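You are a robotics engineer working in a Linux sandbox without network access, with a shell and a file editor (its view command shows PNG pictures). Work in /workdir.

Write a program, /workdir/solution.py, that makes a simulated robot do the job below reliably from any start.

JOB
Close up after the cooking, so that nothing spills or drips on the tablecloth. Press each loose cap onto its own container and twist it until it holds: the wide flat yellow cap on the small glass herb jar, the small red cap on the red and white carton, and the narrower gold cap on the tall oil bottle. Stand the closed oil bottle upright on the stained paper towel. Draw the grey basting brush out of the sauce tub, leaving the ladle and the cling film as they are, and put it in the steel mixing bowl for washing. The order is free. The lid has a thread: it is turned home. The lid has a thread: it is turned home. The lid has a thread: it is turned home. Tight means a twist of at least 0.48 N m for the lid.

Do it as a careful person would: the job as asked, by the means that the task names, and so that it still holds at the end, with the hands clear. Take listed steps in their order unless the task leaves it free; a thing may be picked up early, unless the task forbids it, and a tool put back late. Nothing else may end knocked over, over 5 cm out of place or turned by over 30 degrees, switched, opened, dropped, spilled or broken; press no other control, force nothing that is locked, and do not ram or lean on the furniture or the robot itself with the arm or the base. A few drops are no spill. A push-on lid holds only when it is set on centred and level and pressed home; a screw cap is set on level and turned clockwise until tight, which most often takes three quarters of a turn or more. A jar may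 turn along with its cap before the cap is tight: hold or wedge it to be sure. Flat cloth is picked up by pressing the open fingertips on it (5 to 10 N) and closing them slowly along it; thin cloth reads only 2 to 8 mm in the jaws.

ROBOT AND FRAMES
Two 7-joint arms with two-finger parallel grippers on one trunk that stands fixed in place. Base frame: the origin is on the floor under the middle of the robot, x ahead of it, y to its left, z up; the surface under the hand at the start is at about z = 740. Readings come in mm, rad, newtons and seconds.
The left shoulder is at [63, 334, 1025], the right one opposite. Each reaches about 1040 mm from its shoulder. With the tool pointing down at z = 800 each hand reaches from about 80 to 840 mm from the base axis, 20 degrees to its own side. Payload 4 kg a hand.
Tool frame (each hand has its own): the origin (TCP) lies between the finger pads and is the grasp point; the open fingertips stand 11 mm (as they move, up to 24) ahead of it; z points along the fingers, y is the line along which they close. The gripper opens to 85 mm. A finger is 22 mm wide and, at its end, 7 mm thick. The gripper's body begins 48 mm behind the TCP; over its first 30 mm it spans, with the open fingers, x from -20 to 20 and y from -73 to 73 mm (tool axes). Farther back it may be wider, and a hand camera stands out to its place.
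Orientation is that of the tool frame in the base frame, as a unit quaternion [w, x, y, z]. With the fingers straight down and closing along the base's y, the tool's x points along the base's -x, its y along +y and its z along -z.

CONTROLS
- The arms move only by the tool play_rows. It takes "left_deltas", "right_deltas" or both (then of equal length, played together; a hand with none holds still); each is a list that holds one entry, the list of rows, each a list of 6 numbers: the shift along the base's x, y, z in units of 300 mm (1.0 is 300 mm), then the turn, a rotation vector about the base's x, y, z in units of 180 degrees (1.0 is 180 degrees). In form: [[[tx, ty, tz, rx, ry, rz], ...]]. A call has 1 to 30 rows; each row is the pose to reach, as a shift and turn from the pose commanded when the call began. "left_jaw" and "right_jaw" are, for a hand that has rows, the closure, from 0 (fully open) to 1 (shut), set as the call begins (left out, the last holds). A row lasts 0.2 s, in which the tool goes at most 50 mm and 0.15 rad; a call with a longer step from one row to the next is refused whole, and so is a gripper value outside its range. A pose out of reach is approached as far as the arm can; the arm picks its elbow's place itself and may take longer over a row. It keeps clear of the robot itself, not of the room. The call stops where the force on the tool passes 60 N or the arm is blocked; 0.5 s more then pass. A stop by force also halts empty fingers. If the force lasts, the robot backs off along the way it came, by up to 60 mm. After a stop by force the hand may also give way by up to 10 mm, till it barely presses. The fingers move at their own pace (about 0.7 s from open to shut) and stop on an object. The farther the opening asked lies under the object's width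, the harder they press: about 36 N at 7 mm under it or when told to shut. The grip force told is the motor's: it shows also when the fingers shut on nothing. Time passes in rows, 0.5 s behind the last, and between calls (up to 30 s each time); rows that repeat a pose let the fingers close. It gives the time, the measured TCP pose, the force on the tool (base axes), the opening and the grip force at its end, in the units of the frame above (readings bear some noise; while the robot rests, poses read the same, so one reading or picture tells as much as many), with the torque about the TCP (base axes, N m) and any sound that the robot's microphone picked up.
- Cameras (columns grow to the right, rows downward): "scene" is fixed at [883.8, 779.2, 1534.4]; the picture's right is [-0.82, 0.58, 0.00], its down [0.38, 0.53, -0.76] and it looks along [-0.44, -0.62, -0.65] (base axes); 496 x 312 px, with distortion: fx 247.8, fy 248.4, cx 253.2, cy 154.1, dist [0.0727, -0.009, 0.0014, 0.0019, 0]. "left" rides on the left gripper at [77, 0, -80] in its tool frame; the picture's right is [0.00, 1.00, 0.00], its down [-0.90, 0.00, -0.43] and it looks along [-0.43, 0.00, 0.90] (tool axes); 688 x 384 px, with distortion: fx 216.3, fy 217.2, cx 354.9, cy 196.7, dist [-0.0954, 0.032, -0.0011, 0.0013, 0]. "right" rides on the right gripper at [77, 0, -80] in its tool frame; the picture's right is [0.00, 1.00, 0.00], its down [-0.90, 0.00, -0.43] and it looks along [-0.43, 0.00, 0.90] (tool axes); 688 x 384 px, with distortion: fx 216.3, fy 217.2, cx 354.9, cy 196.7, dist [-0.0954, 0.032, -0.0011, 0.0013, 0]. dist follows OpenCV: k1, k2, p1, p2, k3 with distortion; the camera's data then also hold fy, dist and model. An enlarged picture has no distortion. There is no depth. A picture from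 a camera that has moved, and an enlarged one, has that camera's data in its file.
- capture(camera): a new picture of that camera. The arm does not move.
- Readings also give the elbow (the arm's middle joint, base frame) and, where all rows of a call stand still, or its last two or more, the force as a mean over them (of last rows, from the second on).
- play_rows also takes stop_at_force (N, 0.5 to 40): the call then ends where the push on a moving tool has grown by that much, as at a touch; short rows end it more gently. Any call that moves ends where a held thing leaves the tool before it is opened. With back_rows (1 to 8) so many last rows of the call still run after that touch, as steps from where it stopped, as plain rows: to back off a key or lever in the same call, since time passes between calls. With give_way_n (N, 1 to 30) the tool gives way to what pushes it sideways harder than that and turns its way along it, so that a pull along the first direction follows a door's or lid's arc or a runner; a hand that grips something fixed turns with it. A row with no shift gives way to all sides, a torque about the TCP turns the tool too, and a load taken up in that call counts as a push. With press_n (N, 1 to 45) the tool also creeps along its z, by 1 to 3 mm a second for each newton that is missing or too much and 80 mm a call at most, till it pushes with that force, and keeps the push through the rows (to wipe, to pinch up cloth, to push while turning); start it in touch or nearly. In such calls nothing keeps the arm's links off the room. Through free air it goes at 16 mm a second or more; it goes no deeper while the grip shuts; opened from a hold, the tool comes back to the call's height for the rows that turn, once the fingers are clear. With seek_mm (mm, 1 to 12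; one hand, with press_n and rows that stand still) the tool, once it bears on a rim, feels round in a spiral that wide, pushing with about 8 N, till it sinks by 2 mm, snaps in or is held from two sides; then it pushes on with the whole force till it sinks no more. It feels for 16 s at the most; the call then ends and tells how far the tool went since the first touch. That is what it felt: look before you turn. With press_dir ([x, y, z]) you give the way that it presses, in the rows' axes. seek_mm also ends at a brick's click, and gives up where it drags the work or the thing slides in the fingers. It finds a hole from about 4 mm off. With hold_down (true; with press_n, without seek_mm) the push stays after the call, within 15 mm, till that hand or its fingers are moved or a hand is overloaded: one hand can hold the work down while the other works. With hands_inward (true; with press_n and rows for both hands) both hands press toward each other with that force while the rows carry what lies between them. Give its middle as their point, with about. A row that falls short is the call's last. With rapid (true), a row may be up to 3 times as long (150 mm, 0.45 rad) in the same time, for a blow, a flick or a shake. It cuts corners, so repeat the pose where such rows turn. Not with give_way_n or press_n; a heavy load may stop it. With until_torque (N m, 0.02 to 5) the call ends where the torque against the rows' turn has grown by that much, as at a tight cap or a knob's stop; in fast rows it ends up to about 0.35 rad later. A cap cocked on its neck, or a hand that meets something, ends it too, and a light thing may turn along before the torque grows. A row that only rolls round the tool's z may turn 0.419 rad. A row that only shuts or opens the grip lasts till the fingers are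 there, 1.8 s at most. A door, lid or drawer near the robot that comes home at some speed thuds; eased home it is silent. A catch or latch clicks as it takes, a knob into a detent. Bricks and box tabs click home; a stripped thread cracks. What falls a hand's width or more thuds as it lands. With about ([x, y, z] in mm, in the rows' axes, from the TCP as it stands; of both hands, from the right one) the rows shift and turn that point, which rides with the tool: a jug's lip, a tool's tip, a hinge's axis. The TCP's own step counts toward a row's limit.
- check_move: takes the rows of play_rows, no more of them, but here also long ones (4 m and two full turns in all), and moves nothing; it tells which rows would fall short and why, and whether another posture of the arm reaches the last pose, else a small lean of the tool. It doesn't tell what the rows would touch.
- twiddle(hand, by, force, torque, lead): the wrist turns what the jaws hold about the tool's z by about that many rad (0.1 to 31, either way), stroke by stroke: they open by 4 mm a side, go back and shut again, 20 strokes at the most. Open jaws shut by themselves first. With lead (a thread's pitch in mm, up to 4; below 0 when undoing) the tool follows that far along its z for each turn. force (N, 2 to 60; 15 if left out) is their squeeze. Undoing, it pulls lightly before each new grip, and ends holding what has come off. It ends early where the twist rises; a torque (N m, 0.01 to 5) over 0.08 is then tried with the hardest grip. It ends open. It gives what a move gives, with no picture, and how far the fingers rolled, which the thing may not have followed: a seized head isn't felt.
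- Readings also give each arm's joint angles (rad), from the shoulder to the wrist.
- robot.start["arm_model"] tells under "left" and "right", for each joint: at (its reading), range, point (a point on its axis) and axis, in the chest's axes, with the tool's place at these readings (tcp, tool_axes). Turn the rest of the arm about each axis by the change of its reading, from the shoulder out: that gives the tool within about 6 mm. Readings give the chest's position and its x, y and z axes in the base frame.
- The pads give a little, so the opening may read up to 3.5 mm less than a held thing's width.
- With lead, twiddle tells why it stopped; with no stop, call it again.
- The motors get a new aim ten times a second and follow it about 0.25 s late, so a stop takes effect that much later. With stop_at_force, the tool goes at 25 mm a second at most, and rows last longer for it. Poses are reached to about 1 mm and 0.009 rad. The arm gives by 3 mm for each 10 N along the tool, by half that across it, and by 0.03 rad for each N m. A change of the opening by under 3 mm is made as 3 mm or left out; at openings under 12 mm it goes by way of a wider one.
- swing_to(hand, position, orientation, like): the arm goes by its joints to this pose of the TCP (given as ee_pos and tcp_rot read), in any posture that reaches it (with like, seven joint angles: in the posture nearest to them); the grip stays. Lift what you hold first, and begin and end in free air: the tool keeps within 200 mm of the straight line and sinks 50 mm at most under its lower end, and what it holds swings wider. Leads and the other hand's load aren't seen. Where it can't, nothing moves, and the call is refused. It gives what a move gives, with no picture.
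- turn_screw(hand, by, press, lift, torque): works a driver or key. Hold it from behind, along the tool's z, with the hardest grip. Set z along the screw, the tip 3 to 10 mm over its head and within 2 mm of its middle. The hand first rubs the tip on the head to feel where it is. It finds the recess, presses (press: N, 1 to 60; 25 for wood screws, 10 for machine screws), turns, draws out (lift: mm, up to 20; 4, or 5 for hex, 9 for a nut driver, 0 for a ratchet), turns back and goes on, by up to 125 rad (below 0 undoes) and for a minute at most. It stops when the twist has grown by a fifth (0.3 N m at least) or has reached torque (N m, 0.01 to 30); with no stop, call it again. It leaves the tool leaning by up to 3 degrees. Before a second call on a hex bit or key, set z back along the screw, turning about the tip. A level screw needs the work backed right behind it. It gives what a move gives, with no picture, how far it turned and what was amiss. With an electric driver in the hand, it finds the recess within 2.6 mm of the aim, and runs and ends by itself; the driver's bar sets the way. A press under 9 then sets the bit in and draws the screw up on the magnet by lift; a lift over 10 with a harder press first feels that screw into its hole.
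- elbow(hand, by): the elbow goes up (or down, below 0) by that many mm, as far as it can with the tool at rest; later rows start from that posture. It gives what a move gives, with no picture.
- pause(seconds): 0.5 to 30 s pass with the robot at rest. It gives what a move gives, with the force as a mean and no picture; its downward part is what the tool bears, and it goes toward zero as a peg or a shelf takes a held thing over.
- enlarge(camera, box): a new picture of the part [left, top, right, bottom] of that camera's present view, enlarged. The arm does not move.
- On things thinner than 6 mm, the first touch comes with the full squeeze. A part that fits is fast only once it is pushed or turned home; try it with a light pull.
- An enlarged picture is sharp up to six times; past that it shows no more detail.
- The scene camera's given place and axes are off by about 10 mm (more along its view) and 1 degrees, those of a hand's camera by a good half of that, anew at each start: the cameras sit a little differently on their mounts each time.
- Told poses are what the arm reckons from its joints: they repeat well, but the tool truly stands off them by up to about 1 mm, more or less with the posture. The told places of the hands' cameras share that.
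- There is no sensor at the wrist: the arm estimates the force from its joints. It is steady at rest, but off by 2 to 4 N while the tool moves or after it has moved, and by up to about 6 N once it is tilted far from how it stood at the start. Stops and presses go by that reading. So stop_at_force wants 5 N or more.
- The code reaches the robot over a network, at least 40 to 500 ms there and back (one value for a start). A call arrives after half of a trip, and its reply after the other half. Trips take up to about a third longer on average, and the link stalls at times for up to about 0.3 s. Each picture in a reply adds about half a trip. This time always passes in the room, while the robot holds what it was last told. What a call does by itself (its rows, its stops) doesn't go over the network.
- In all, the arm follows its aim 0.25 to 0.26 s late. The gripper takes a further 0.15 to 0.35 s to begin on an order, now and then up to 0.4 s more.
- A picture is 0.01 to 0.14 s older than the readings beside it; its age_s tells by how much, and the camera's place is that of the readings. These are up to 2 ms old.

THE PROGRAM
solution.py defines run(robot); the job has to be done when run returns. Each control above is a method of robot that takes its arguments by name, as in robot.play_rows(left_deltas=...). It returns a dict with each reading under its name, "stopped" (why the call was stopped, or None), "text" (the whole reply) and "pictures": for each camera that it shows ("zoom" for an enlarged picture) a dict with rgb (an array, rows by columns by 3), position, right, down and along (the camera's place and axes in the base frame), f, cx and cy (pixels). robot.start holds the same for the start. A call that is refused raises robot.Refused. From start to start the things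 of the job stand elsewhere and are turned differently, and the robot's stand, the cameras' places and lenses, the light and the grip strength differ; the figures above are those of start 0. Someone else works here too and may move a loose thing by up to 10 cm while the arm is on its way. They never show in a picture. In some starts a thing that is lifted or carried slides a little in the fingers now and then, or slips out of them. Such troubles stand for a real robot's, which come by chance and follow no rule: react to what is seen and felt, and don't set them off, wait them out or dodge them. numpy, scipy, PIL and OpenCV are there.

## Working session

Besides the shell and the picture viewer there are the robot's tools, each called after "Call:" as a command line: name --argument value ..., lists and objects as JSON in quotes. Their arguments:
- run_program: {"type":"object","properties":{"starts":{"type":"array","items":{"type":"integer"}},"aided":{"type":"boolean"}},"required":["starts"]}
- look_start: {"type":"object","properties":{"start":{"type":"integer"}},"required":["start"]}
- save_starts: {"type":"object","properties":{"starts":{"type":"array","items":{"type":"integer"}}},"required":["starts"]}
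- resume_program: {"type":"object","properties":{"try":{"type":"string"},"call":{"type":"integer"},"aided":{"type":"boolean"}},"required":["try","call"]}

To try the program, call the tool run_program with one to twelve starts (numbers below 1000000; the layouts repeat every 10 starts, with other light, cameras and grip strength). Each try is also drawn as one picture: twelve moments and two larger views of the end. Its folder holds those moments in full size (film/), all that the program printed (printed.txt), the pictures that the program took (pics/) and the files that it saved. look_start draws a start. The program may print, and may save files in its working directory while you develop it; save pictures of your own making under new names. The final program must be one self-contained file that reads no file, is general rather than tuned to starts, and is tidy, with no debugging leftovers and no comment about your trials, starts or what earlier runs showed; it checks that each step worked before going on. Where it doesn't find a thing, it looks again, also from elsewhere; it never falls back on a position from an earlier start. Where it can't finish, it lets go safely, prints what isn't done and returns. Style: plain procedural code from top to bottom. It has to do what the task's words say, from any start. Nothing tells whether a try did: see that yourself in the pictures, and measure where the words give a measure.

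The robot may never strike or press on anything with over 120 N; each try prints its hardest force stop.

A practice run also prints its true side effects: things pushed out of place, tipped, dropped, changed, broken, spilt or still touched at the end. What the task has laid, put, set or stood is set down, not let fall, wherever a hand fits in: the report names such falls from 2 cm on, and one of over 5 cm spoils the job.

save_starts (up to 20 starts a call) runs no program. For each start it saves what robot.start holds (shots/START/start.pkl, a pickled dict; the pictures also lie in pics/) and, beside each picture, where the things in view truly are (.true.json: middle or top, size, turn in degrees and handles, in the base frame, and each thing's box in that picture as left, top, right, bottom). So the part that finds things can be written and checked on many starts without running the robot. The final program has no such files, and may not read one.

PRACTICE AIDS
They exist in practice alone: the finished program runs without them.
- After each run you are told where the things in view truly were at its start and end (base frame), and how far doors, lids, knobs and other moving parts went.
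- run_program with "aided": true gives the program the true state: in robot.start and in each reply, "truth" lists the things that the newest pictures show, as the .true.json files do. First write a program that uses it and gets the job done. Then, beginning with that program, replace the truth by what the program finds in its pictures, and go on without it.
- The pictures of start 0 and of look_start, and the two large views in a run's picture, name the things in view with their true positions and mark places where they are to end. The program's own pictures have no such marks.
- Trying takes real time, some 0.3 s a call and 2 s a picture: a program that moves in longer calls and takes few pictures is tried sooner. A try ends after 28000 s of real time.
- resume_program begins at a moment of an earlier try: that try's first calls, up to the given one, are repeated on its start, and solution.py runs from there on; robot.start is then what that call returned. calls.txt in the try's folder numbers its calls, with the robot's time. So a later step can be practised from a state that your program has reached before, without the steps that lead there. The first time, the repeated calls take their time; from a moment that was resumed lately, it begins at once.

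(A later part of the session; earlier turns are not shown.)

```bash
cd /workdir && grep -vE " go |  off |find (bottle|carton|jar|bowl|yellow|gold|red)|twist|in hand" runs/027_start79/notes.txt | cut -c1-200 | tail -60; ls runs/027_start79 | head -80
```

```text
1435.6 #211c728 TROUBLE the bottle is not to be seen
1460.3 #216c741 towel [402. 239.   0.] 0.36
1464.0 #217c743 examine bottle [ 517.1 -320.2    0. ] [0.24, 0.13]
1466.2 #218c745 examine bottle [ 513.3 -305.1    0. ] [0.22, 0.08]
1468.3 #219c747 examine bottle [ 509.6 -297.9    0. ] [0.22, 0.0]
1489.5 #224c759 towel [404. 238.   0.] 0.37
1493.8 #225c761 examine bottle [ 522.5 -317.5    0. ] [0.24, 0.13]
1496.9 #226c763 examine bottle [ 521.5 -218.1    0. ] [0.24, 0.01]
1499.8 #227c765 examine bottle [ 504.4 -400.7    0. ] [0.2, 0.13]
1527.9 #232c778 towel [402. 238.   0.] 0.37
1530.8 #233c780 examine bottle [ 514.4 -304.9    0. ] [0.24, 0.13]
1533.0 #234c782 examine bottle [ 502.  -393.9    0. ] [0.19, 0.13]
1536.2 #235c784 examine bottle [593.5 230.    0. ] [0.32, 0.13]
1536.2 #235c784 STEP the bottle does not stand on the towel
1536.2 #235c784 TROUBLE the bottle is not to be seen
1560.5 #240c797 towel [403. 238.   0.] 0.37
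1564.3 #241c799 examine bottle [ 517.1 -320.6    0. ] [0.24, 0.13]
1566.5 #242c801 examine bottle [ 513.4 -301.2    0. ] [0.22, 0.09]
1568.7 #243c803 examine bottle [ 510.7 -297.7    0. ] [0.22, 0.0]
1589.5 #248c815 towel [404. 238.   0.] 0.37
1593.8 #249c817 examine bottle [ 523.2 -317.1    0. ] [0.24, 0.13]
1596.9 #250c819 examine bottle [ 520.8 -218.     0. ] [0.25, 0.01]
1600.0 #251c821 examine bottle [ 504.1 -400.5    0. ] [0.2, 0.13]
1630.4 #256c834 towel [402. 238.   0.] 0.37
1633.5 #257c836 examine bottle [ 514.4 -305.8    0. ] [0.23, 0.13]
1635.8 #258c838 examine bottle [ 502.4 -394.2    0. ] [0.19, 0.13]
1639.0 #259c840 examine bottle [592.7 229.2   0. ] [0.33, 0.13]
1639.0 #259c840 STEP the bottle does not stand on the towel
1639.0 #259c840 TROUBLE the bottle is not to be seen
1663.5 #264c853 towel [403. 238.   0.] 0.37
1667.4 #265c855 examine bottle [ 516.7 -322.4    0. ] [0.22, 0.13]
1669.7 #266c857 examine bottle [ 513.3 -305.     0. ] [0.22, 0.08]
1671.8 #267c859 examine bottle [ 509.4 -298.2    0. ] [0.22, 0.0]
1692.5 #272c871 towel [403. 240.   0.] 0.35
1696.7 #273c873 examine bottle [ 522.9 -317.4    0. ] [0.24, 0.13]
1699.8 #274c875 examine bottle [ 520.9 -218.3    0. ] [0.24, 0.01]
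1703.0 #275c877 examine bottle [ 503.9 -400.2    0. ] [0.2, 0.13]
1731.6 #280c890 towel [402. 238.   0.] 0.37
1735.4 #281c892 examine bottle [ 514.5 -304.7    0. ] [0.23, 0.13]
1737.6 #282c894 examine bottle [ 502.3 -394.4    0. ] [0.2, 0.13]
1740.6 #283c896 examine bottle [592.5 230.2   0. ] [0.32, 0.13]
1740.6 #283c896 STEP the jar is not back in its place
1745.0 #284c898 examine jar [317.5 -98.7   0. ] [0.0, 0.91]
1757.7 #284c905 took jar r [317.3, -98.1, 820.1] F [-1.0, 0.9, 0.4] Tz -0.21 -0.07 w 42.0 38.2  
1759.2 #284c906 lifted jar 10 r [318.5, -98.7, 836.8] F [-0.6, -0.1, -1.7] Tz -0.23 -0.07 w 42.0 37.1  
1765.7 #284c907 carried jar r [378.1, -138.2, 827.4] F [-0.4, 0.2, -1.3] Tz 0.02 -0.07 w 42.0 37.5  
1767.5 #284c908 lowered r [378.1, -138.3, 820.1] F [-0.8, 0.4, 0.2] Tz 0.2 -0.06 w 42.0 37.4 stopped in row 5 (right hand): the force on the tool changed by as muc 
1773.5 #285c912 examine jar [ 378.1 -138.3    0. ] [0.0, 0.91]
1795.5 #290c924 towel [402. 240.   0.] 0.35
1798.5 #291c926 examine bottle [ 516.9 -321.7    0. ] [0.22, 0.13]
1800.7 #292c928 examine bottle [ 514.  -302.6    0. ] [0.23, 0.06]
1802.9 #293c930 examine bottle [ 509.6 -297.9    0. ] [0.22, 0.0]
1823.9 #298c942 towel [404. 239.   0.] 0.36
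1828.0 #299c944 examine bottle [ 523.3 -317.4    0. ] [0.24, 0.13]
1831.0 #300c946 examine bottle [ 521.1 -217.8    0. ] [0.24, 0.01]
1834.1 #301c948 examine bottle [ 504.7 -399.7    0. ] [0.2, 0.13]
1864.4 #306c962 towel [403. 238.   0.] 0.37
1867.5 #307c964 examine bottle [ 514.5 -306.5    0. ] [0.23, 0.13]
1869.8 #308c966 examine bottle [ 502.7 -394.     0. ] [0.19, 0.13]
1872.7 #309c968 examine bottle [593.8 229.2   0. ] [0.33, 0.13]
calls.txt
d001_wide.pkl
d002_wide.pkl
d003_wide.pkl
d004_wide.pkl
d005_wide.pkl
d006_zoom.pkl
d007_zoom.pkl
d008_zoom.pkl
d009_zoom.pkl
d010_zoom.pkl
d011_zoom.pkl
d012_zoom.pkl
d013_zoom.pkl
d014_wide.pkl
d015_wide.pkl
d016_wide.pkl
d017_wide.pkl
d018_wide.pkl
d019_zoom.pkl
d020_zoom.pkl
d021_zoom.pkl
d022_wide.pkl
d023_zoom.pkl
d024_zoom.pkl
d025_zoom.pkl
d026_wide.pkl
d027_zoom.pkl
d028_zoom.pkl
d029_zoom.pkl
d030_zoom.pkl
d031_wide.pkl
d032_wide.pkl
d033_wide.pkl
d034_wide.pkl
d035_wide.pkl
d036_wide.pkl
d037_wide.pkl
d038_zoom.pkl
d039_zoom.pkl
d040_zoom.pkl
d041_zoom.pkl
d042_zoom.pkl
d043_zoom.pkl
d044_zoom.pkl
d045_zoom.pkl
d046_wide.pkl
d047_wide.pkl
d048_wide.pkl
d049_wide.pkl
d050_wide.pkl
d051_zoom.pkl
d052_zoom.pkl
d053_zoom.pkl
d054_zoom.pkl
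d055_zoom.pkl
d056_zoom.pkl
d057_wide.pkl
d058_wide.pkl
d059_wide.pkl
d060_wide.pkl
d061_wide.pkl
d062_zoom.pkl
d063_zoom.pkl
d064_zoom.pkl
d065_zoom.pkl
d066_zoom.pkl
d067_zoom.pkl
d068_wide.pkl
d069_wide.pkl
d070_wide.pkl
d071_wide.pkl
d072_wide.pkl
d073_zoom.pkl
d074_zoom.pkl
d075_zoom.pkl
d076_wide.pkl
d077_wide.pkl
d078_wide.pkl
d079_wide.pkl
```

```bash
cd /workdir && grep -vE " go |  off |find (bottle|carton|jar|bowl|yellow|gold|red)|twist|in hand" runs/027_start79/notes.txt | cut -c1-200 | awk '$1<860' | tail -42; cat show.py; cat tplan.py; cat layouts.py
```

```text
342.6 #42c164 examine jar [317.6 -99.4   0. ] [0.83, 0.0]
342.6 #42c164 hold jar az-90 dip17 up z47 w43 st1.1 used 0.0 yaw 2.17
354.8 #43c171 touch 10.7 r [317.1, -99.6, 855.5] F [-0.3, -1.3, 1.0] Tz 0.05 -0.09 w 38.8 37.7 stopped in row 10 (right hand): the force on the tool changed by as mu 
381.7 #44c184 took jar l [317.6, -92.7, 787.4] F [3.5, -2.8, 0.4] Tz -0.22 -0.6 w 41.6 37.2  
385.0 #44c185 press 10.9 {} r [317.3, -99.2, 855.3] F [-2.0, -2.9, 10.7] Tz -0.21 -0.61 w 38.8 37.8  
394.9 #44c190 took yellow cap r [317.9, -99.5, 853.6] F [0.0, 0.0, -0.9] Tz -0.1 -0.61 w 38.8 37.0  
406.1 #44c195 took yellow cap r [317.5, -98.7, 854.4] F [1.0, -1.2, 0.6] Tz -0.24 -0.59 w 38.8 37.5  
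416.5 #44c200 took yellow cap r [317.7, -99.2, 854.5] F [-0.8, -0.7, -0.3] Tz -0.02 -0.54 w 38.8 37.3  
426.0 #44c205 took yellow cap r [317.3, -99.1, 854.4] F [0.0, -0.6, 0.0] Tz -0.16 -0.52 w 38.8 37.2  
439.7 #45c215 examine jar [317.4 -98.7   0. ] [0.0, 0.93]
480.5 #50c234 towel [404. 239.   0.] 0.37
480.5 #50c234 STEP the carton is not closed
488.9 #51c237 examine red cap [380.1 -79.4   0. ] [0.93]
518.9 #51c250 took red cap r [380.0, -79.1, 766.6] F [0.0, 0.0, 0.4] Tz -0.17 -0.08 w 27.2 38.0  
530.7 #53c255 examine carton [ 459.9 -139.4    0. ] [0.69, 0.3]
530.7 #53c255 hold carton az-90 dip29 dn z70 w75 st1.1 used 0.0 yaw -1.05
547.3 #54c263 touch 4.0 r [459.6, -138.0, 895.3] F [0.2, -0.1, 0.4] Tz -0.2 -0.02 w 26.8 37.5 stopped in row 8 (right hand): the force on the tool changed by as muc 
575.3 #55c277 took carton l [460.1, -139.5, 809.5] F [3.8, -4.3, -0.7] Tz -0.28 -0.56 w 73.2 14.4  
578.6 #55c278 press 4.1 {} r [459.9, -138.1, 895.2] F [-3.2, -0.2, 10.8] Tz -0.34 -0.59 w 26.8 37.8  
589.0 #55c283 took red cap r [459.9, -138.8, 894.1] F [0.6, -0.2, -0.1] Tz -0.16 -0.59 w 26.8 37.4  
600.0 #55c288 took red cap r [459.7, -138.8, 893.2] F [-0.4, -1.0, 0.6] Tz -0.24 -0.57 w 27.2 37.6  
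611.7 #55c293 took red cap r [459.7, -138.6, 893.5] F [0.4, -0.4, -0.4] Tz -0.03 -0.55 w 26.8 37.9  
622.2 #55c298 took red cap r [459.8, -138.8, 893.8] F [0.6, 0.2, 1.3] Tz -0.16 -0.44 w 27.2 37.6  
636.4 #56c308 examine carton [ 459.3 -137.9    0. ] [0.16, 0.99]
682.4 #61c329 towel [403. 239.   0.] 0.37
682.4 #61c329 STEP the bottle is not closed
687.9 #62c331 examine gold cap [ 380.1 -199.3    0. ] [0.94]
709.9 #62c342 took gold cap r [380.0, -199.2, 766.9] F [0.5, -0.3, -0.2] Tz -0.2 -0.14 w 32.4 37.4  
722.2 #64c349 examine bottle [ 377.1 -313.1    0. ] [0.99, 0.0]
722.2 #64c349 hold bottle az-71 dip17 up z177 w62 st2.4 used 0.0 yaw -1.89
734.3 #65c355 touch 13.7 r [376.6, -313.3, 1041.2] F [0.0, 0.1, -0.2] Tz -0.11 -0.25 w 32.4 37.9 stopped in row 12 (right hand): the force on the tool changed by as mu 
755.3 #66c365 took bottle l [375.7, -309.8, 917.1] F [2.3, -2.8, -1.0] Tz -0.04 -0.46 w 61.6 37.6  
758.6 #66c366 press 13.7 {} r [377.1, -313.3, 1041.2] F [-1.6, -0.6, 9.0] Tz -0.02 -0.36 w 32.4 38.1  
772.0 #66c371 took gold cap r [377.0, -313.4, 1040.5] F [-0.6, -0.4, 0.6] Tz -0.15 -0.35 w 32.0 37.9  
787.8 #67c380 examine bottle [ 376.5 -313.1    0. ] [0.2, 0.93]
793.9 #67c382 lifted bottle 32 l [374.3, -309.4, 953.8] F [3.1, -4.0, -8.3] Tz -0.19 -0.48 w 61.6 38.0  
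813.3 #67c384 carried bottle l [547.6, -151.4, 958.9] F [2.2, -6.0, -4.8] Tz -0.23 -0.46 w 61.6 38.4 stopped in row 10 (left hand): the force on the tool changed by as muc 
813.3 #67c384 TROUBLE the bottle no longer hangs free in the fingers
816.8 #67c386 HEARD call 386 ['heard: thud']
851.6 #72c404 towel [403. 239.   0.] 0.36
855.5 #73c406 examine bottle [ 517.1 -320.1    0. ] [0.24, 0.13]
857.8 #74c408 examine bottle [ 515.  -301.4    0. ] [0.23, 0.12]
import sys,pickle,glob,cv2,numpy as np
out,cols,w=sys.argv[1],int(sys.argv[2]),int(sys.argv[3])
ims=[]
for f in sys.argv[4:]:
    d=pickle.load(open(f,'rb')); im=np.ascontiguousarray(np.asarray(d['pic']['rgb'])[...,::-1]).astype(np.uint8)
    im=cv2.resize(im,(w,int(im.shape[0]*w/im.shape[1])),interpolation=cv2.INTER_AREA)
    cv2.putText(im,f.split('/')[-1][:-4],(4,14),0,.45,(0,255,255),1); ims.append(im)
h=max(i.shape[0] for i in ims)
ims=[np.pad(i,((0,h-i.shape[0]),(0,0),(0,0))) for i in ims]
while len(ims)%cols: ims.append(np.zeros_like(ims[0]))
cv2.imwrite(out,np.vstack([np.hstack(ims[i:i+cols]) for i in range(0,len(ims),cols)]))
import sys,os,time,pickle
os.system('cat src/p1_model.py src/p2_plan.py > m.py')
import m,numpy as np
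from layouts import *
m.S['wary']=False; m.load_arms(pickle.load(open('shots/0/start.pkl','rb')))
NEED=10
for i in range(int(sys.argv[1]),int(sys.argv[2])):
    m.THINGS.clear(); m.THINGS.update(layout(i)); m.S['edge']=m.THINGS['towel'][0]-143; m.S['middle']=m.THINGS['towel'][1]-238; out=f'{i}: '; t=time.time()
    todo=['jar','carton','bottle']; moves=0
    while todo:
        for n in todo:
            if n=='bottle' and len(todo)>1: continue
            g,h=m.plan_top_grip(m.CAP_OF[n],m.GRIP_ROOM),m.plan_hold(n,m.HOLD_ROOM)
            if g and h: break
        else:
            n=todo[0]; r=m.plan_room(n); moves+=1
            if r is None or moves>5: out+=f'| {n} STUCK'; break
            out+=f"| for {n} ({bool(m.plan_top_grip(m.CAP_OF[n],m.GRIP_ROOM))}) MOVE {r[0]} {np.round(np.subtract(r[1],m.THINGS[r[0]]),1)} "; m.THINGS[r[0]]=r[1]; continue
        z=h['rot'][:,2]
        out+=f"| {n} az{np.degrees(np.arctan2(z[1],z[0])):.0f} dip{np.degrees(np.arcsin(-z[2])):.0f} {'up' if h['rot'][2,0]>0 else 'dn'} z{h['pos'][2]-740:.0f} w{h['width']:.0f} st{h['twist']['stroke']:.1f} "
        todo.remove(n); del m.THINGS[m.CAP_OF[n]]
        if n=='bottle':
            q=m.follow('left',h['q'],[h['pos']],h['rot'])[-1]; az=np.arctan2(z[1],z[0])
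            c=m.plan_carry('left',q,'bottle',62,m.THINGS['towel'],[np.radians(a)-az for a in (-90,-110,-130)],(8,32,150))
            out+='carry '+(f"{c['lift']} {np.degrees(c['spin']):.0f}" if c else 'NONE')
    print(out,'%.0fs'%(time.time()-t),flush=True)
import numpy as np
SH=[(0,0),(100,-50),(50,50),(0,-50),(50,50),(0,0),(0,0),(100,0),(50,50),(50,0)]
LAY=[((337,-285,-173),(419,-215,0),(244,-149),(313,-490)),((508,-356,-141),(519,-216,-134),(368,-206),(419,-608)),((441,-223,-81),(373,-86,-9),(316,14),(357,-475)),((268,-439,-24),(390,-132,-89),(248,-180),(348,-651)),((370,-230,86),(308,-64,167),(444,-62),(392,-478)),((286,-297,-30),(404,-38,-120),(248,-51),(315,-559)),((334,-276,14),(271,-173,-79),(388,-91),(353,-538)),((526,-240,-84),(349,-287,-158),(530,-122),(428,-612)),((435,-233,-164),(460,-90,0),(319,-84),(385,-477)),((377,-314,20),(460,-140,0),(378,-140),(397,-516))]
def base(dx,dy): return {'yellow cap':[330+dx,20+dy,0],'red cap':[330+dx,-80+dy,0],'gold cap':[330+dx,-200+dy,0],'towel':[358+dx,238+dy,0]}
def layout(i):
    if i<10:
        b,c,j,w=LAY[i]; T=base(*SH[i])
        T.update(bottle=[b[0],b[1],np.radians(b[2])],carton=[c[0],c[1],np.radians(c[2])],jar=[*j,0],bowl=[*w,0]); return T
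    import m
    rg=np.random.default_rng(i); dx,dy=rg.choice([0,50,100]),rg.choice([-50,0,50])
    while True:
        T=base(dx,dy); ok=True
        for n,xr,yr,r in (('bowl',(300,350),(-600,-490),115),('bottle',(265,430),(-390,-240),38),('carton',(248,420),(-290,-30),0),('jar',(244,430),(-200,-30),22)):
            p=[rg.uniform(*xr)+dx,rg.uniform(*yr)+dy,rg.uniform(-3.14,3.14)]
            sp=[[p[0],p[1],745,r]] if r else [[p[0]+k*15*np.cos(p[2]),p[1]+k*15*np.sin(p[2]),745,25] for k in(-1,1)]
            sh=[tuple(T[k])+m.SHAPES[k][0][:3]+(500,) for k in T if k in m.SHAPES]
            if m.gap_to_prisms(np.array([sp],float),sh)[0]<16: ok=False;break
            T[n]=p
        if ok: return T
```

```bash
cd /workdir && python3 show.py o.png 2 760 runs/027_start79/d059_wide.pkl runs/027_start79/d060_wide.pkl runs/027_start79/d061_wide.pkl runs/027_start79/d071_wide.pkl; sed -n '380,390p' runs/027_start79/calls.txt | cut -c1-260; ls runs/027_start79/film; cat shots/9/pics/*scene*.true.json 2>/dev/null | head -c 3000; ls shots/9 shots/9/pics
```

```text
380 788.2 s enlarge
381 791.6 s play_rows
382 793.9 s play_rows
383 807.5 s play_rows
384 813.3 s play_rows
385 814.7 s play_rows
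386 816.8 s play_rows
387 818.5 s play_rows
388 820.2 s play_rows
389 823.3 s swing_to
390 826.1 s swing_to
00_0s.png
01_53s.png
02_106s.png
03_176s.png
04_280s.png
05_440s.png
06_673s.png
07_832s.png
08_1028s.png
09_1270s.png
10_1564s.png
11_1882s.png
{"time_s": 0.0, "things": [{"name": "spice jar", "centre": [378.0, -140.0, 790.0], "size": [43.0, 43.0, 100.0], "yaw": 41.0, "tilt": 0, "foot_top_z": [740.0, 840.0], "box": [213, 164, 225, 188]}, {"name": "passata carton", "centre": [460.0, -140.0, 806.0], "size": [75.0, 47.0, 133.0], "yaw": 0.0, "tilt": 0, "foot_top_z": [740.0, 873.0], "box": [220, 170, 244, 210]}, {"name": "olive oil bottle", "centre": [377.0, -314.0, 884.0], "size": [62.0, 62.0, 288.0], "yaw": 20.0, "tilt": 0, "foot_top_z": [740.0, 1028.0], "box": [155, 153, 188, 218]}, {"name": "stained paper towel", "centre": [408.0, 238.0, 741.0], "corners": [[532.0, 353.0, 740.0], [280.0, 351.0, 740.0], [283.0, 123.0, 740.0], [533.0, 125.0, 741.0]], "top_z": 749.0, "own_corners": [[283.0, 123.0, 740.0], [533.0, 125.0, 741.0], [532.0, 353.0, 740.0], [280.0, 351.0, 740.0]], "lies_open": 1.0, "box": [262, 112, 343, 177]}, {"name": "basting brush", "centre": [689.0, 443.0, 837.0], "size": [270.0, 41.0, 18.0], "yaw": -11.0, "tilt": 3, "foot_top_z": [821.0, 853.0], "box": [376, 120, 430, 178]}, {"name": "steel mixing bowl", "centre": [397.0, -516.0, 795.0], "size": [229.0, 225.0, 110.0], "yaw": -83.0, "tilt": 0, "foot_top_z": [740.0, 850.0], "box": [71, 197, 154, 272]}, {"name": "piece of mozzarella", "centre": [644.0, -25.0, 754.0], "size": [31.0, 28.0, 6.0], "yaw": 167.0, "tilt": 0, "foot_top_z": [751.0, 757.0], "box": [288, 215, 297, 223]}, {"name": "glass bowl", "centre": [633.0, 221.0, 783.0], "size": [208.0, 205.0, 85.0], "yaw": 0.0, "tilt": 0, "foot_top_z": [740.0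, 825.0], "box": [316, 145, 379, 199]}, {"name": "lid", "centre": [380.0, -200.0, 750.0], "size": [33.0, 33.0, 20.0], "yaw": 0.0, "tilt": 0, "foot_top_z": [740.0, 760.0], "box": [201, 186, 210, 197]}, {"name": "piece of mozzarella", "centre": [623.0, -91.0, 754.0], "size": [35.0, 21.0, 5.0], "yaw": 114.0, "tilt": 0, "foot_top_z": [751.0, 756.0], "box": [268, 221, 277, 229]}, {"name": "lid", "centre": [380.0, 20.0, 749.0], "size": [39.0, 39.0, 18.0], "yaw": 0.0, "tilt": 0, "foot_top_z": [740.0, 758.0], "box": [251, 157, 261, 168]}, {"name": "piece of mozzarella", "centre": [709.0, -9.0, 754.0], "size": [28.0, 24.0, 6.0], "yaw": 3.0, "tilt": 0, "foot_top_z": [751.0, 757.0], "box": [304, 226, 313, 234]}, {"name": "egg yolk", "centre": [607.0, 210.0, 749.0], "corners": [[619.0, 232.0, 746.0], [586.0, 222.0, 746.0], [599.0, 187.0, 748.0], [627.0, 197.0, 747.0]], "top_z": 756.0, "box": [328, 173, 342, 184]}, {"name": "piece of mozzarella", "centre": [684.0, -73.0, 754.0], "size": [36.0, 25.0, 6.0], "yaw": 160.0, "tilt": 0, "foot_top_z": [751.0, 757.0], "box": [285, 231, 293, 242]}, {"name": "basil leaf", "centre": [654.0, -109.0, 752.0], "size": [30.0, 16.0, 1.0], "yaw": 140.0, "tilt": 0, "foot_top_z": [751.0, 752.0], "box": [272, 231, 277, 240]}, {"name": "basil leaf", "centre": [716.0, -45.0, 752.0], "size": [30.0, 16.0, 1.0], "yaw": 130.0, "tilt": 0, "foot_top_z": [751.0, 752.0], "box": [299, 234, 305, 243]}]}shots/9:
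pics
start.pkl

shots/9/pics:
000_left.json
000_left.png
000_left.true.json
000_right.json
000_right.png
000_right.true.json
000_scene.json
000_scene.png
000_scene.true.json
```

View /workdir/o.png

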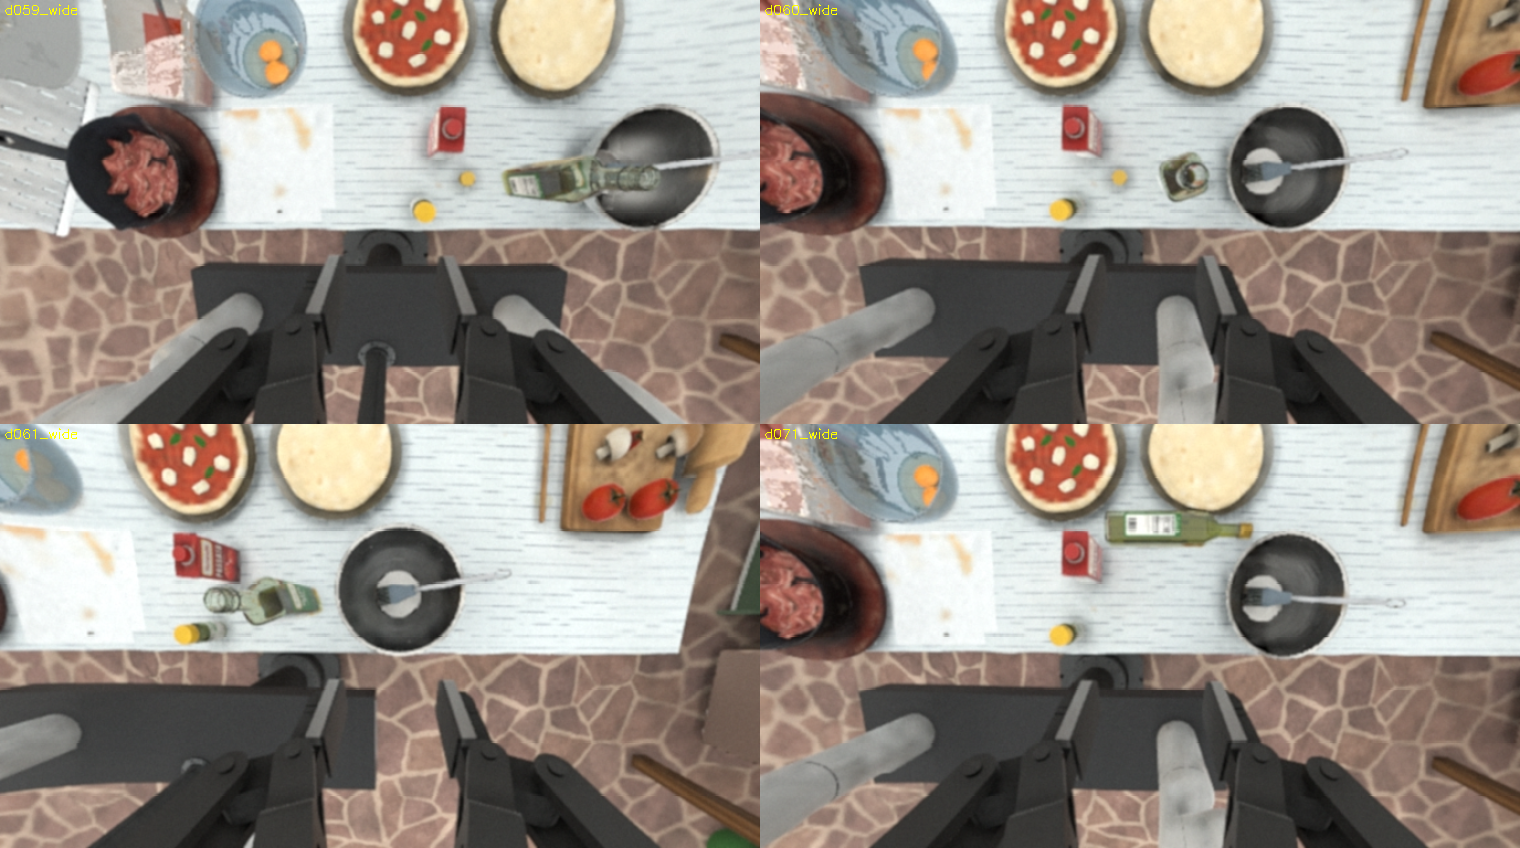

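```bash
cd /workdir && for d in runs/02[2367]_start*; do echo -n "$(basename $d): "; grep -oE "lifted (bottle|carton|jar) [0-9]+ [lr]" $d/notes.txt | sed 's/lifted //' | tr '\n' ';'; echo; done | sort -t't' -k3 | awk '{n=$1; sub(/.*start/,"",n); sub(/:/,"",n); print n%10, $0}' | sort -n
```

```text
0 023_start50: bottle 10 r;bottle 10 l;
0 027_start60: bottle 10 r;carton 10 r;bottle 10 l;carton 10 r;
1 022_start51: bottle 32 l;
1 023_start61: bottle 32 l;
1 027_start71: bottle 32 l;bottle 32 l;
2 023_start52: carton 10 r;bottle 10 l;carton 10 r;carton 10 r;
2 026_start52: carton 10 r;bottle 10 l;bottle 10 l;carton 10 r;
2 027_start62: carton 10 r;bottle 10 l;carton 10 r;
3 022_start53: carton 10 r;bottle 10 l;carton 10 r;
3 023_start63: carton 10 r;bottle 10 l;carton 10 r;
3 027_start73: carton 10 r;bottle 10 l;carton 10 r;
4 022_start44: carton 10 r;bottle 10 r;bottle 10 l;carton 10 r;
4 023_start54: carton 10 r;bottle 10 r;bottle 10 l;carton 10 r;
4 026_start54: carton 10 r;bottle 10 r;bottle 10 l;carton 10 r;
4 027_start64: carton 10 r;bottle 10 r;bottle 10 l;bottle 10 l;carton 10 r;
5 022_start45: carton 10 r;bottle 10 l;carton 10 r;
5 023_start55: carton 10 r;bottle 10 l;carton 10 r;
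5 027_start65: carton 10 r;bottle 10 l;carton 10 r;
6 023_start56: carton 10 r;bottle 10 r;bottle 10 l;carton 10 r;
6 026_start56: carton 10 r;bottle 10 r;bottle 10 l;carton 10 r;
6 027_start66: carton 10 r;bottle 10 r;bottle 10 l;carton 10 r;
6 027_start76: carton 10 r;bottle 10 r;bottle 10 l;carton 10 r;
7 022_start47: bottle 10 l;
7 023_start57: bottle 10 l;
7 027_start67: bottle 10 l;
8 022_start48: bottle 32 l;
8 023_start58: bottle 32 l;
8 027_start68: bottle 32 l;
9 023_start59: jar 10 r;bottle 32 l;jar 10 r;
9 027_start69: jar 10 r;bottle 32 l;jar 10 r;
9 027_start79: jar 10 r;bottle 32 l;jar 10 r;
```

```bash
cd /workdir && for s in 022_start44 023_start56 026_start56 027_start64 027_start67 027_start68 027_start66 027_start60; do echo "== $s"; grep -E "brush|TROUBLE|HEARD|lay |in bowl|lowered" runs/$s/notes.txt | awk '/STEP the (jar|carton|bottle)/{exit} {print}' | sed -E 's/ Tz [-0-9.]+ [-0-9.]+//' | cut -c1-150 | head -24; done
```

```text
== 022_start44
127.5 #25c67 STEP the brush is not in the bowl
135.1 #26c70 in bowl 0.0
135.1 #26c70 find brush [641. 502.   6.] 100 [0.61, 0.43]
144.8 #28c76 brush [641.24 504.61   6.11] 97.0 [0.7, 0.53]
157.2 #28c84 took brush l [641.0, 505.0, 858.6] F [2.1, -0.9, -0.2] w 29.6 37.8  
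159.9 #28c86 lifted brush l [640.5, 505.8, 988.8] F [-0.5, -1.0, -1.6] w 29.6 38.1  
159.9 #28c86 lay (array([390.59386392, 268.6611505 , 750.        ]), -0.95)
167.7 #28c89 lowered l [391.2, 268.6, 768.2] F [1.2, -1.5, 1.5] w 29.6 37.3 stopped in row 12 (left hand): the force on the tool changed by as muc 
185.4 #30c98 brush [390.99 268.82  -1.  ] 8.5 [0.72, 0.52]
198.9 #30c106 took brush r [404.0, 248.1, 767.8] F [-0.3, -0.6, 0.0] w 10.4 38.1  
200.3 #30c107 HEARD call 107 ['stopped in row 4 (right hand): the held thing left the tool; the commanded pose is now the measured one']
200.3 #30c107 TROUBLE right hand: stopped in row 4 (right hand): the held thing left the tool; the commanded pose is now the measured one
231.6 #35c125 STEP the brush is not in the bowl
239.5 #36c128 in bowl 0.0
239.5 #36c128 find brush [388.2 272.3   5.2] 10 [0.57, 0.37]
250.2 #38c133 brush [390.42 270.35   5.27] 8.5 [0.72, 0.52]
262.0 #38c139 took brush r [402.9, 250.3, 767.6] F [0.0, -1.3, 0.3] w 10.4 37.5  
264.8 #38c141 lifted brush r [403.3, 249.3, 897.1] F [2.1, -1.5, -1.1] w 10.4 37.9  
273.5 #39c146 lay (array([ 398.35339755, -504.28766286,  796.        ]), np.float64(-1.3962634015954636))
279.7 #39c149 lowered r [400.6, -514.9, 829.6] F [-0.9, 0.2, 0.7] w 9.9 37.7 stopped in row 9 (right hand): the force on the tool changed by as muc 
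284.8 #40c153 in bowl 1.0
467.7 #57c266 lowered r [308.9, 75.4, 856.1] F [1.3, -0.2, -1.3] w 46.1 18.1 stopped in row 5 (right hand): the force on the tool changed by as muc 
616.7 #70c364 lowered r [373.3, -269.6, 1009.0] F [-2.2, -0.7, -4.4] w 27.3 37.6 stopped in row 7 (right hand): the force on the tool changed by as mu
730.0 #77c423 lowered l [403.3, 292.2, 918.0] F [-1.8, 0.7, -4.8] w 61.5 37.6 stopped in row 7 (left hand): the force on the tool changed by as much 
== 023_start56
145.1 #25c73 STEP the brush is not in the bowl
154.5 #26c77 in bowl 0.0
154.5 #26c77 find brush [591.2 450.3   6. ] 100 [0.53, 0.43]
164.7 #28c84 brush [591.37 454.68   6.11] 95.5 [0.71, 0.55]
177.9 #28c92 took brush l [591.3, 454.7, 857.3] F [0.2, -1.0, 0.0] w 29.4 44.6  
180.7 #28c94 lifted brush l [591.4, 454.5, 987.0] F [0.3, -0.1, -1.7] w 29.4 45.0  
180.7 #28c94 lay (array([347.19344766, 217.1494757 , 750.        ]), -0.95)
189.4 #28c97 lowered l [347.5, 217.7, 766.3] F [-1.0, -0.4, 1.9] w 28.2 44.8 stopped in row 13 (left hand): the force on the tool changed by as muc 
208.2 #30c107 brush [344.46 221.79  -0.95] 8.5 [0.7, 0.54]
221.6 #30c115 took brush r [359.0, 201.9, 767.9] F [-0.1, -1.3, -0.3] w 10.2 44.6  
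224.2 #30c117 HEARD call 117 ['stopped in row 3 (right hand): the held thing left the tool; the commanded pose is now the measured one']
224.2 #30c117 TROUBLE right hand: stopped in row 3 (right hand): the held thing left the tool; the commanded pose is now the measured one
256.3 #35c135 STEP the brush is not in the bowl
265.2 #36c138 in bowl 0.0
265.2 #36c138 find brush [345.1 223.1   5.2] 10 [0.56, 0.42]
275.7 #38c143 brush [346.69 223.49   5.32] 7.0 [0.7, 0.53]
288.4 #38c151 took brush r [359.9, 204.0, 766.7] F [-0.8, -1.0, -0.6] w 10.2 45.0  
291.3 #38c153 lifted brush r [360.8, 203.3, 896.8] F [-0.2, -0.8, -1.0] w 10.2 44.7  
301.2 #39c158 lay (array([ 358.73068509, -563.10978311,  796.        ]), np.float64(-1.3962634015954636))
307.9 #39c161 lowered r [360.3, -573.1, 828.0] F [-0.9, -1.3, -1.2] w 9.9 45.0 stopped in row 9 (right hand): the force on the tool changed by as muc 
313.1 #40c165 in bowl 1.0
528.8 #57c285 lowered r [271.4, 46.5, 853.8] F [0.3, -0.6, -3.2] w 45.4 21.5 stopped in row 6 (right hand): the force on the tool changed by as muc 
681.9 #70c374 lowered r [335.8, -336.1, 1008.5] F [-0.3, -0.5, -6.4] w 26.2 44.8 stopped in row 7 (right hand): the force on the tool changed by as mu
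714.7 #74c397 TROUBLE the gold cap has slipped in the fingers
== 026_start56
146.4 #26c75 STEP the brush is not in the bowl
155.7 #27c79 in bowl 0.0
155.7 #27c79 find brush [591.1 451.6   6. ] 100 [0.52, 0.42]
166.0 #29c86 brush [591.69 454.62   6.11] 95.5 [0.71, 0.56]
178.3 #29c94 took brush l [591.6, 454.3, 857.7] F [-0.3, -1.1, -0.9] w 29.1 44.5  
181.5 #29c96 lifted brush l [591.7, 454.2, 987.5] F [1.1, -0.9, -1.4] w 29.1 44.8  
181.5 #29c96 lay (array([347.00351924, 217.69077502, 750.        ]), -0.95)
190.2 #29c99 lowered l [347.8, 217.5, 766.9] F [0.0, -1.5, 1.7] w 26.9 44.5 stopped in row 13 (left hand): the force on the tool changed by as muc 
209.1 #29c107 TROUBLE right hand: it found no way there; nothing moved
233.2 #34c120 STEP the brush is not in the bowl
235.2 #35c122 in bowl 0.0
235.2 #35c122 find brush [340.9 223.3   5.2] 10 [0.54, 0.43]
245.9 #37c127 brush [343.03 223.7    5.32] 8.5 [0.71, 0.54]
259.2 #37c135 took brush r [356.8, 203.8, 767.4] F [0.4, -1.1, 0.1] w 10.2 45.4  
262.0 #37c137 lifted brush r [357.0, 203.2, 897.5] F [0.5, -1.1, -1.2] w 10.2 44.1  
272.7 #38c143 lay (array([ 359.06647392, -562.95276898,  796.        ]), np.float64(-1.3962634015954636))
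279.1 #38c146 lowered r [361.4, -573.0, 830.7] F [-0.7, -2.2, 0.1] w 9.9 44.4 stopped in row 9 (right hand): the force on the tool changed by as muc 
284.4 #39c150 in bowl 1.0
519.2 #56c271 lowered r [269.3, 47.3, 853.7] F [0.5, -0.8, -2.8] w 45.4 21.1 stopped in row 5 (right hand): the force on the tool changed by as muc 
685.2 #69c367 lowered r [336.1, -335.0, 1009.2] F [0.0, -1.0, -5.2] w 26.2 45.0 stopped in row 5 (right hand): the force on the tool changed by as muc
727.4 #74c392 TROUBLE the gold cap has slipped in the fingers
760.8 #79c410 lowered r [330.5, -199.7, 763.4] F [0.0, -0.5, 0.8] w 31.7 45.0 stopped in row 10 (right hand): the force on the tool changed by as mu 
816.7 #83c437 TROUBLE the gold cap has slipped in the fingers
846.3 #88c453 lowered r [331.0, -199.2, 763.5] F [-1.2, -0.6, 0.9] w 32.0 45.4 stopped in row 11 (right hand): the force on the tool changed by as mu 
== 027_start64
148.2 #25c68 STEP the brush is not in the bowl
153.3 #26c70 in bowl 0.0
153.3 #26c70 find brush [641.2 501.7   6. ] 100 [0.54, 0.44]
168.6 #28c77 brush [641.74 504.66   6.11] 95.5 [0.71, 0.55]
183.8 #28c85 took brush l [641.9, 505.2, 857.2] F [-0.8, -0.1, -1.1] w 29.3 42.0  
187.3 #28c87 lifted brush l [641.9, 505.1, 987.6] F [1.1, -0.7, -0.6] w 29.3 41.9  
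187.3 #28c87 lay (array([393.4269718 , 268.21855419, 750.        ]), -0.95)
195.7 #28c90 lowered l [393.5, 267.7, 767.1] F [0.1, -0.7, 1.1] w 27.3 41.9 stopped in row 13 (left hand): the force on the tool changed by as muc 
218.8 #30c101 brush [389.34 272.85  -0.98] 8.5 [0.73, 0.53]
235.1 #30c109 took brush r [402.8, 252.8, 767.2] F [1.1, -1.8, -0.5] w 10.4 41.3  
236.5 #30c110 HEARD call 110 ['stopped in row 4 (right hand): the held thing left the tool; the commanded pose is now the measured one']
236.5 #30c110 TROUBLE right hand: stopped in row 4 (right hand): the held thing left the tool; the commanded pose is now the measured one
273.5 #35c129 STEP the brush is not in the bowl
278.0 #36c131 in bowl 0.0
278.0 #36c131 find brush [389.9 272.3   5.2] 10 [0.58, 0.4]
288.2 #38c135 brush [390.05 272.56   5.29] 8.5 [0.73, 0.52]
303.8 #38c143 took brush r [402.8, 252.7, 767.0] F [1.6, -1.5, 0.6] w 10.4 41.3  
306.8 #38c145 lifted brush r [403.1, 251.8, 897.6] F [1.1, -0.7, 0.8] w 10.4 41.6  
316.1 #39c150 lay (array([ 395.67446854, -490.69576569,  800.        ]), np.float64(-1.3962634015954636))
323.0 #39c153 lowered r [398.2, -502.9, 833.6] F [-0.8, -0.6, 1.0] w 10.4 41.9 stopped in row 9 (right hand): the force on the tool changed by as muc 
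328.1 #40c157 in bowl 1.0
548.5 #57c274 lowered r [308.8, 74.9, 853.3] F [0.2, -1.5, -0.1] w 45.5 23.5 stopped in row 5 (right hand): the force on the tool changed by as muc 
709.2 #70c367 lowered r [371.2, -270.4, 1009.3] F [-1.8, -2.0, -4.0] w 27.3 42.2 stopped in row 5 (right hand): the force on the tool changed by as mu
846.9 #77c435 TROUBLE the bottle no longer hangs free in the fingers
== 027_start67
142.3 #25c66 STEP the brush is not in the bowl
147.4 #26c68 in bowl 0.0
147.4 #26c68 find brush [691.4 450.    6. ] 100 [0.51, 0.45]
158.0 #28c74 brush [691.55 453.93   6.11] 95.5 [0.7, 0.55]
172.9 #28c82 took brush l [691.1, 454.4, 857.3] F [0.7, 0.5, 0.5] w 29.6 34.8  
176.2 #28c84 lifted brush l [691.8, 453.2, 986.3] F [0.8, 0.7, -1.4] w 29.6 34.9  
176.2 #28c84 lay (array([439.52131568, 220.55891804, 750.        ]), -0.95)
185.1 #28c87 lowered l [439.5, 220.1, 767.2] F [-0.3, -1.7, 1.6] w 29.6 34.4 stopped in row 12 (left hand): the force on the tool changed by as muc 
208.6 #30c98 brush [440.1  220.54  -0.95] 8.5 [0.71, 0.51]
225.5 #30c106 took brush r [453.8, 201.4, 767.2] F [-0.1, -0.6, 2.1] w 10.4 34.8  
227.2 #30c107 HEARD call 107 ['stopped in row 4 (right hand): the held thing left the tool; the commanded pose is now the measured one']
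227.2 #30c107 TROUBLE right hand: stopped in row 4 (right hand): the held thing left the tool; the commanded pose is now the measured one
266.4 #35c126 STEP the brush is not in the bowl
272.4 #36c128 in bowl 0.0
272.4 #36c128 find brush [436.3 220.5   5.2] 10 [0.53, 0.38]
283.8 #38c133 brush [440.26 219.67   5.32] 7.0 [0.7, 0.51]
299.7 #38c141 took brush r [454.5, 199.8, 767.5] F [-1.3, 0.0, 1.7] w 10.4 35.1  
302.8 #38c143 HEARD call 143 ['stopped in row 4 (right hand): the held thing left the tool; the commanded pose is now the measured one']
302.8 #38c143 TROUBLE right hand: stopped in row 4 (right hand): the held thing left the tool; the commanded pose is now the measured one
340.3 #43c161 STEP the brush is not in the bowl
346.3 #44c163 in bowl 0.0
346.3 #44c163 find brush [438.  216.2   5.2] 10 [0.52, 0.4]
356.3 #46c167 brush [443.07 216.71   5.36] 7.0 [0.7, 0.51]
372.3 #46c175 took brush r [457.7, 197.1, 767.2] F [-1.3, 0.0, 2.4] w 10.4 34.8  
== 027_start68
114.2 #25c63 STEP the brush is not in the bowl
118.7 #26c65 in bowl 0.0
118.7 #26c65 find brush [640.  500.1   6. ] 100 [0.54, 0.43]
129.2 #28c72 brush [641.58 504.04   6.11] 95.5 [0.72, 0.55]
140.8 #28c78 took brush l [641.5, 504.4, 857.5] F [1.8, -0.3, -0.3] w 29.4 34.8  
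143.7 #28c80 lifted brush l [641.0, 504.8, 987.0] F [0.3, 0.1, -2.6] w 29.4 35.0  
143.7 #28c80 lay (array([389.90852802, 267.98157049, 750.        ]), -0.95)
151.8 #28c83 lowered l [390.6, 267.3, 766.7] F [-0.8, -0.5, -0.3] w 25.6 34.9 stopped in row 12 (left hand): the force on the tool changed by as muc 
174.2 #30c94 brush [383.4  276.89  -0.95] 7.0 [0.72, 0.53]
188.5 #30c101 took brush r [397.4, 257.5, 767.6] F [-1.2, 0.3, -0.2] w 10.2 34.7  
191.5 #30c103 lifted brush r [397.6, 257.2, 896.4] F [-0.3, 0.4, 0.3] w 10.2 34.7  
194.3 #30c104 HEARD call 104 ['heard: thud', 'stopped (right hand): the held thing left the tool; the commanded pose is now the measured one']
194.3 #30c104 TROUBLE right hand: stopped (right hand): the held thing left the tool; the commanded pose is now the measured one
218.7 #35c118 STEP the brush is not in the bowl
220.9 #36c120 in bowl 0.0
220.9 #36c120 find brush [524.   26.9   5.5] 10 [0.53, 0.39]
227.9 #38c124 brush [521.95  24.76   5.38] 8.5 [0.66, 0.5]
241.0 #38c132 took brush r [535.3, 3.7, 763.3] F [2.0, 0.2, 3.2] w 9.9 35.3  
244.3 #38c134 lifted brush r [536.9, 5.5, 897.4] F [0.8, 0.7, -0.5] w 9.9 34.7  
249.6 #39c136 lay (array([ 387.70436131, -488.1602956 ,  800.        ]), np.float64(-1.3962634015954636))
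256.4 #39c139 lowered r [390.0, -502.5, 828.1] F [-0.5, -1.8, 2.5] w 9.9 35.0 stopped in row 11 (right hand): the force on the tool changed by as mu 
261.5 #40c143 in bowl 1.0
736.4 #73c395 lowered l [402.2, 291.3, 916.9] F [-0.1, 5.3, -6.1] w 61.4 35.3 stopped in row 10 (left hand): the force on the tool changed by as muc 
== 027_start66
129.9 #25c67 STEP the brush is not in the bowl
134.7 #26c69 in bowl 0.0
134.7 #26c69 find brush [589.  452.7   6. ] 100 [0.48, 0.38]
146.8 #28c76 brush [591.74 454.94   6.11] 97.0 [0.72, 0.55]
159.1 #28c84 took brush l [591.5, 454.9, 858.7] F [0.4, 0.1, -1.0] w 29.6 33.5  
161.8 #28c86 lifted brush l [591.1, 454.4, 988.3] F [-0.4, -0.5, -1.3] w 29.6 33.8  
161.8 #28c86 lay (array([343.55648048, 212.76338433, 750.        ]), -0.95)
169.4 #28c89 lowered l [344.5, 212.1, 768.5] F [-0.4, -1.7, 0.5] w 29.6 34.1 stopped in row 12 (left hand): the force on the tool changed by as muc 
189.4 #30c100 brush [344.01 211.52  -0.95] 7.0 [0.69, 0.51]
201.9 #30c108 took brush r [358.0, 192.2, 766.9] F [-0.2, -0.5, 2.7] w 10.4 34.2  
204.6 #30c110 lifted brush r [357.8, 192.0, 896.8] F [-0.2, -1.2, 0.1] w 10.4 33.9  
212.0 #31c113 lay (array([ 354.86116495, -550.44341459,  800.        ]), np.float64(-1.3962634015954636))
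221.7 #31c117 lowered r [357.7, -563.9, 834.9] F [-2.4, -3.0, 2.8] w 10.4 33.6 stopped in row 8 (right hand): the force on the tool changed by as muc 
226.4 #32c121 in bowl 1.0
455.6 #49c240 lowered r [271.4, 46.0, 853.7] F [-0.3, -2.2, -2.0] w 45.9 19.4 stopped in row 5 (right hand): the force on the tool changed by as muc 
606.4 #62c333 lowered r [333.6, -336.7, 1008.7] F [-2.5, -0.5, -3.1] w 26.3 33.8 stopped in row 5 (right hand): the force on the tool changed by as mu
781.8 #69c411 lowered l [364.0, 231.0, 918.0] F [1.0, -2.0, -3.2] w 61.4 33.9 stopped in row 5 (left hand): the force on the tool changed by as much 
851.9 #76c444 lowered r [270.8, -175.3, 853.8] F [-1.6, -0.7, -0.9] w 45.9 19.1 stopped in row 4 (right hand): the force on the tool changed by as muc
== 027_start60
131.9 #26c70 STEP the brush is not in the bowl
136.3 #27c72 in bowl 0.0
136.3 #27c72 find brush [591.9 451.4   6. ] 100 [0.55, 0.42]
146.2 #29c78 brush [592.46 454.39   6.11] 97.0 [0.7, 0.53]
159.0 #29c86 took brush l [593.1, 454.9, 858.1] F [-1.5, -0.4, 1.1] w 29.1 45.0  
161.8 #29c88 lifted brush l [592.1, 454.0, 988.9] F [-1.4, -1.9, -1.0] w 29.1 43.9  
161.8 #29c88 lay (array([342.41374284, 218.4708176 , 750.        ]), -0.95)
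169.7 #29c91 lowered l [343.1, 218.2, 767.6] F [-1.6, 0.0, 1.0] w 27.3 45.0 stopped in row 13 (left hand): the force on the tool changed by as muc 
190.4 #31c102 brush [340.44 224.88  -0.95] 8.5 [0.72, 0.53]
203.8 #31c110 took brush r [354.2, 205.6, 767.2] F [-0.8, 0.0, -1.9] w 10.5 44.3  
206.6 #31c112 lifted brush r [354.8, 204.8, 896.8] F [-0.4, 1.1, -3.4] w 10.5 44.8  
216.3 #32c117 lay (array([ 312.2528067 , -502.34913561,  800.        ]), np.float64(-1.7453292519943295))
223.0 #32c120 lowered r [309.7, -514.7, 833.7] F [-2.0, 1.9, -0.3] w 9.9 44.5 stopped in row 9 (right hand): the force on the tool changed by as muc 
228.2 #33c124 in bowl 1.0
551.7 #63c310 lowered r [418.6, -345.5, 1008.8] F [-0.3, -1.0, -5.5] w 27.3 44.7 stopped in row 5 (right hand): the force on the tool changed by as mu
576.6 #65c327 lowered r [420.2, -174.3, 853.3] F [-1.1, 0.8, -2.4] w 45.6 21.3 stopped in row 5 (right hand): the force on the tool changed by as muc 
740.7 #72c399 lowered l [353.9, 243.0, 924.1] F [-1.4, -3.7, -1.8] w 61.7 44.3 stopped in row 2 (left hand): the force on the tool changed by as much 
800.9 #79c433 lowered r [418.7, -214.5, 853.3] F [-1.9, 1.6, -4.5] w 45.6 21.3 stopped in row 5 (right hand): the force on the tool changed by as muc 
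```

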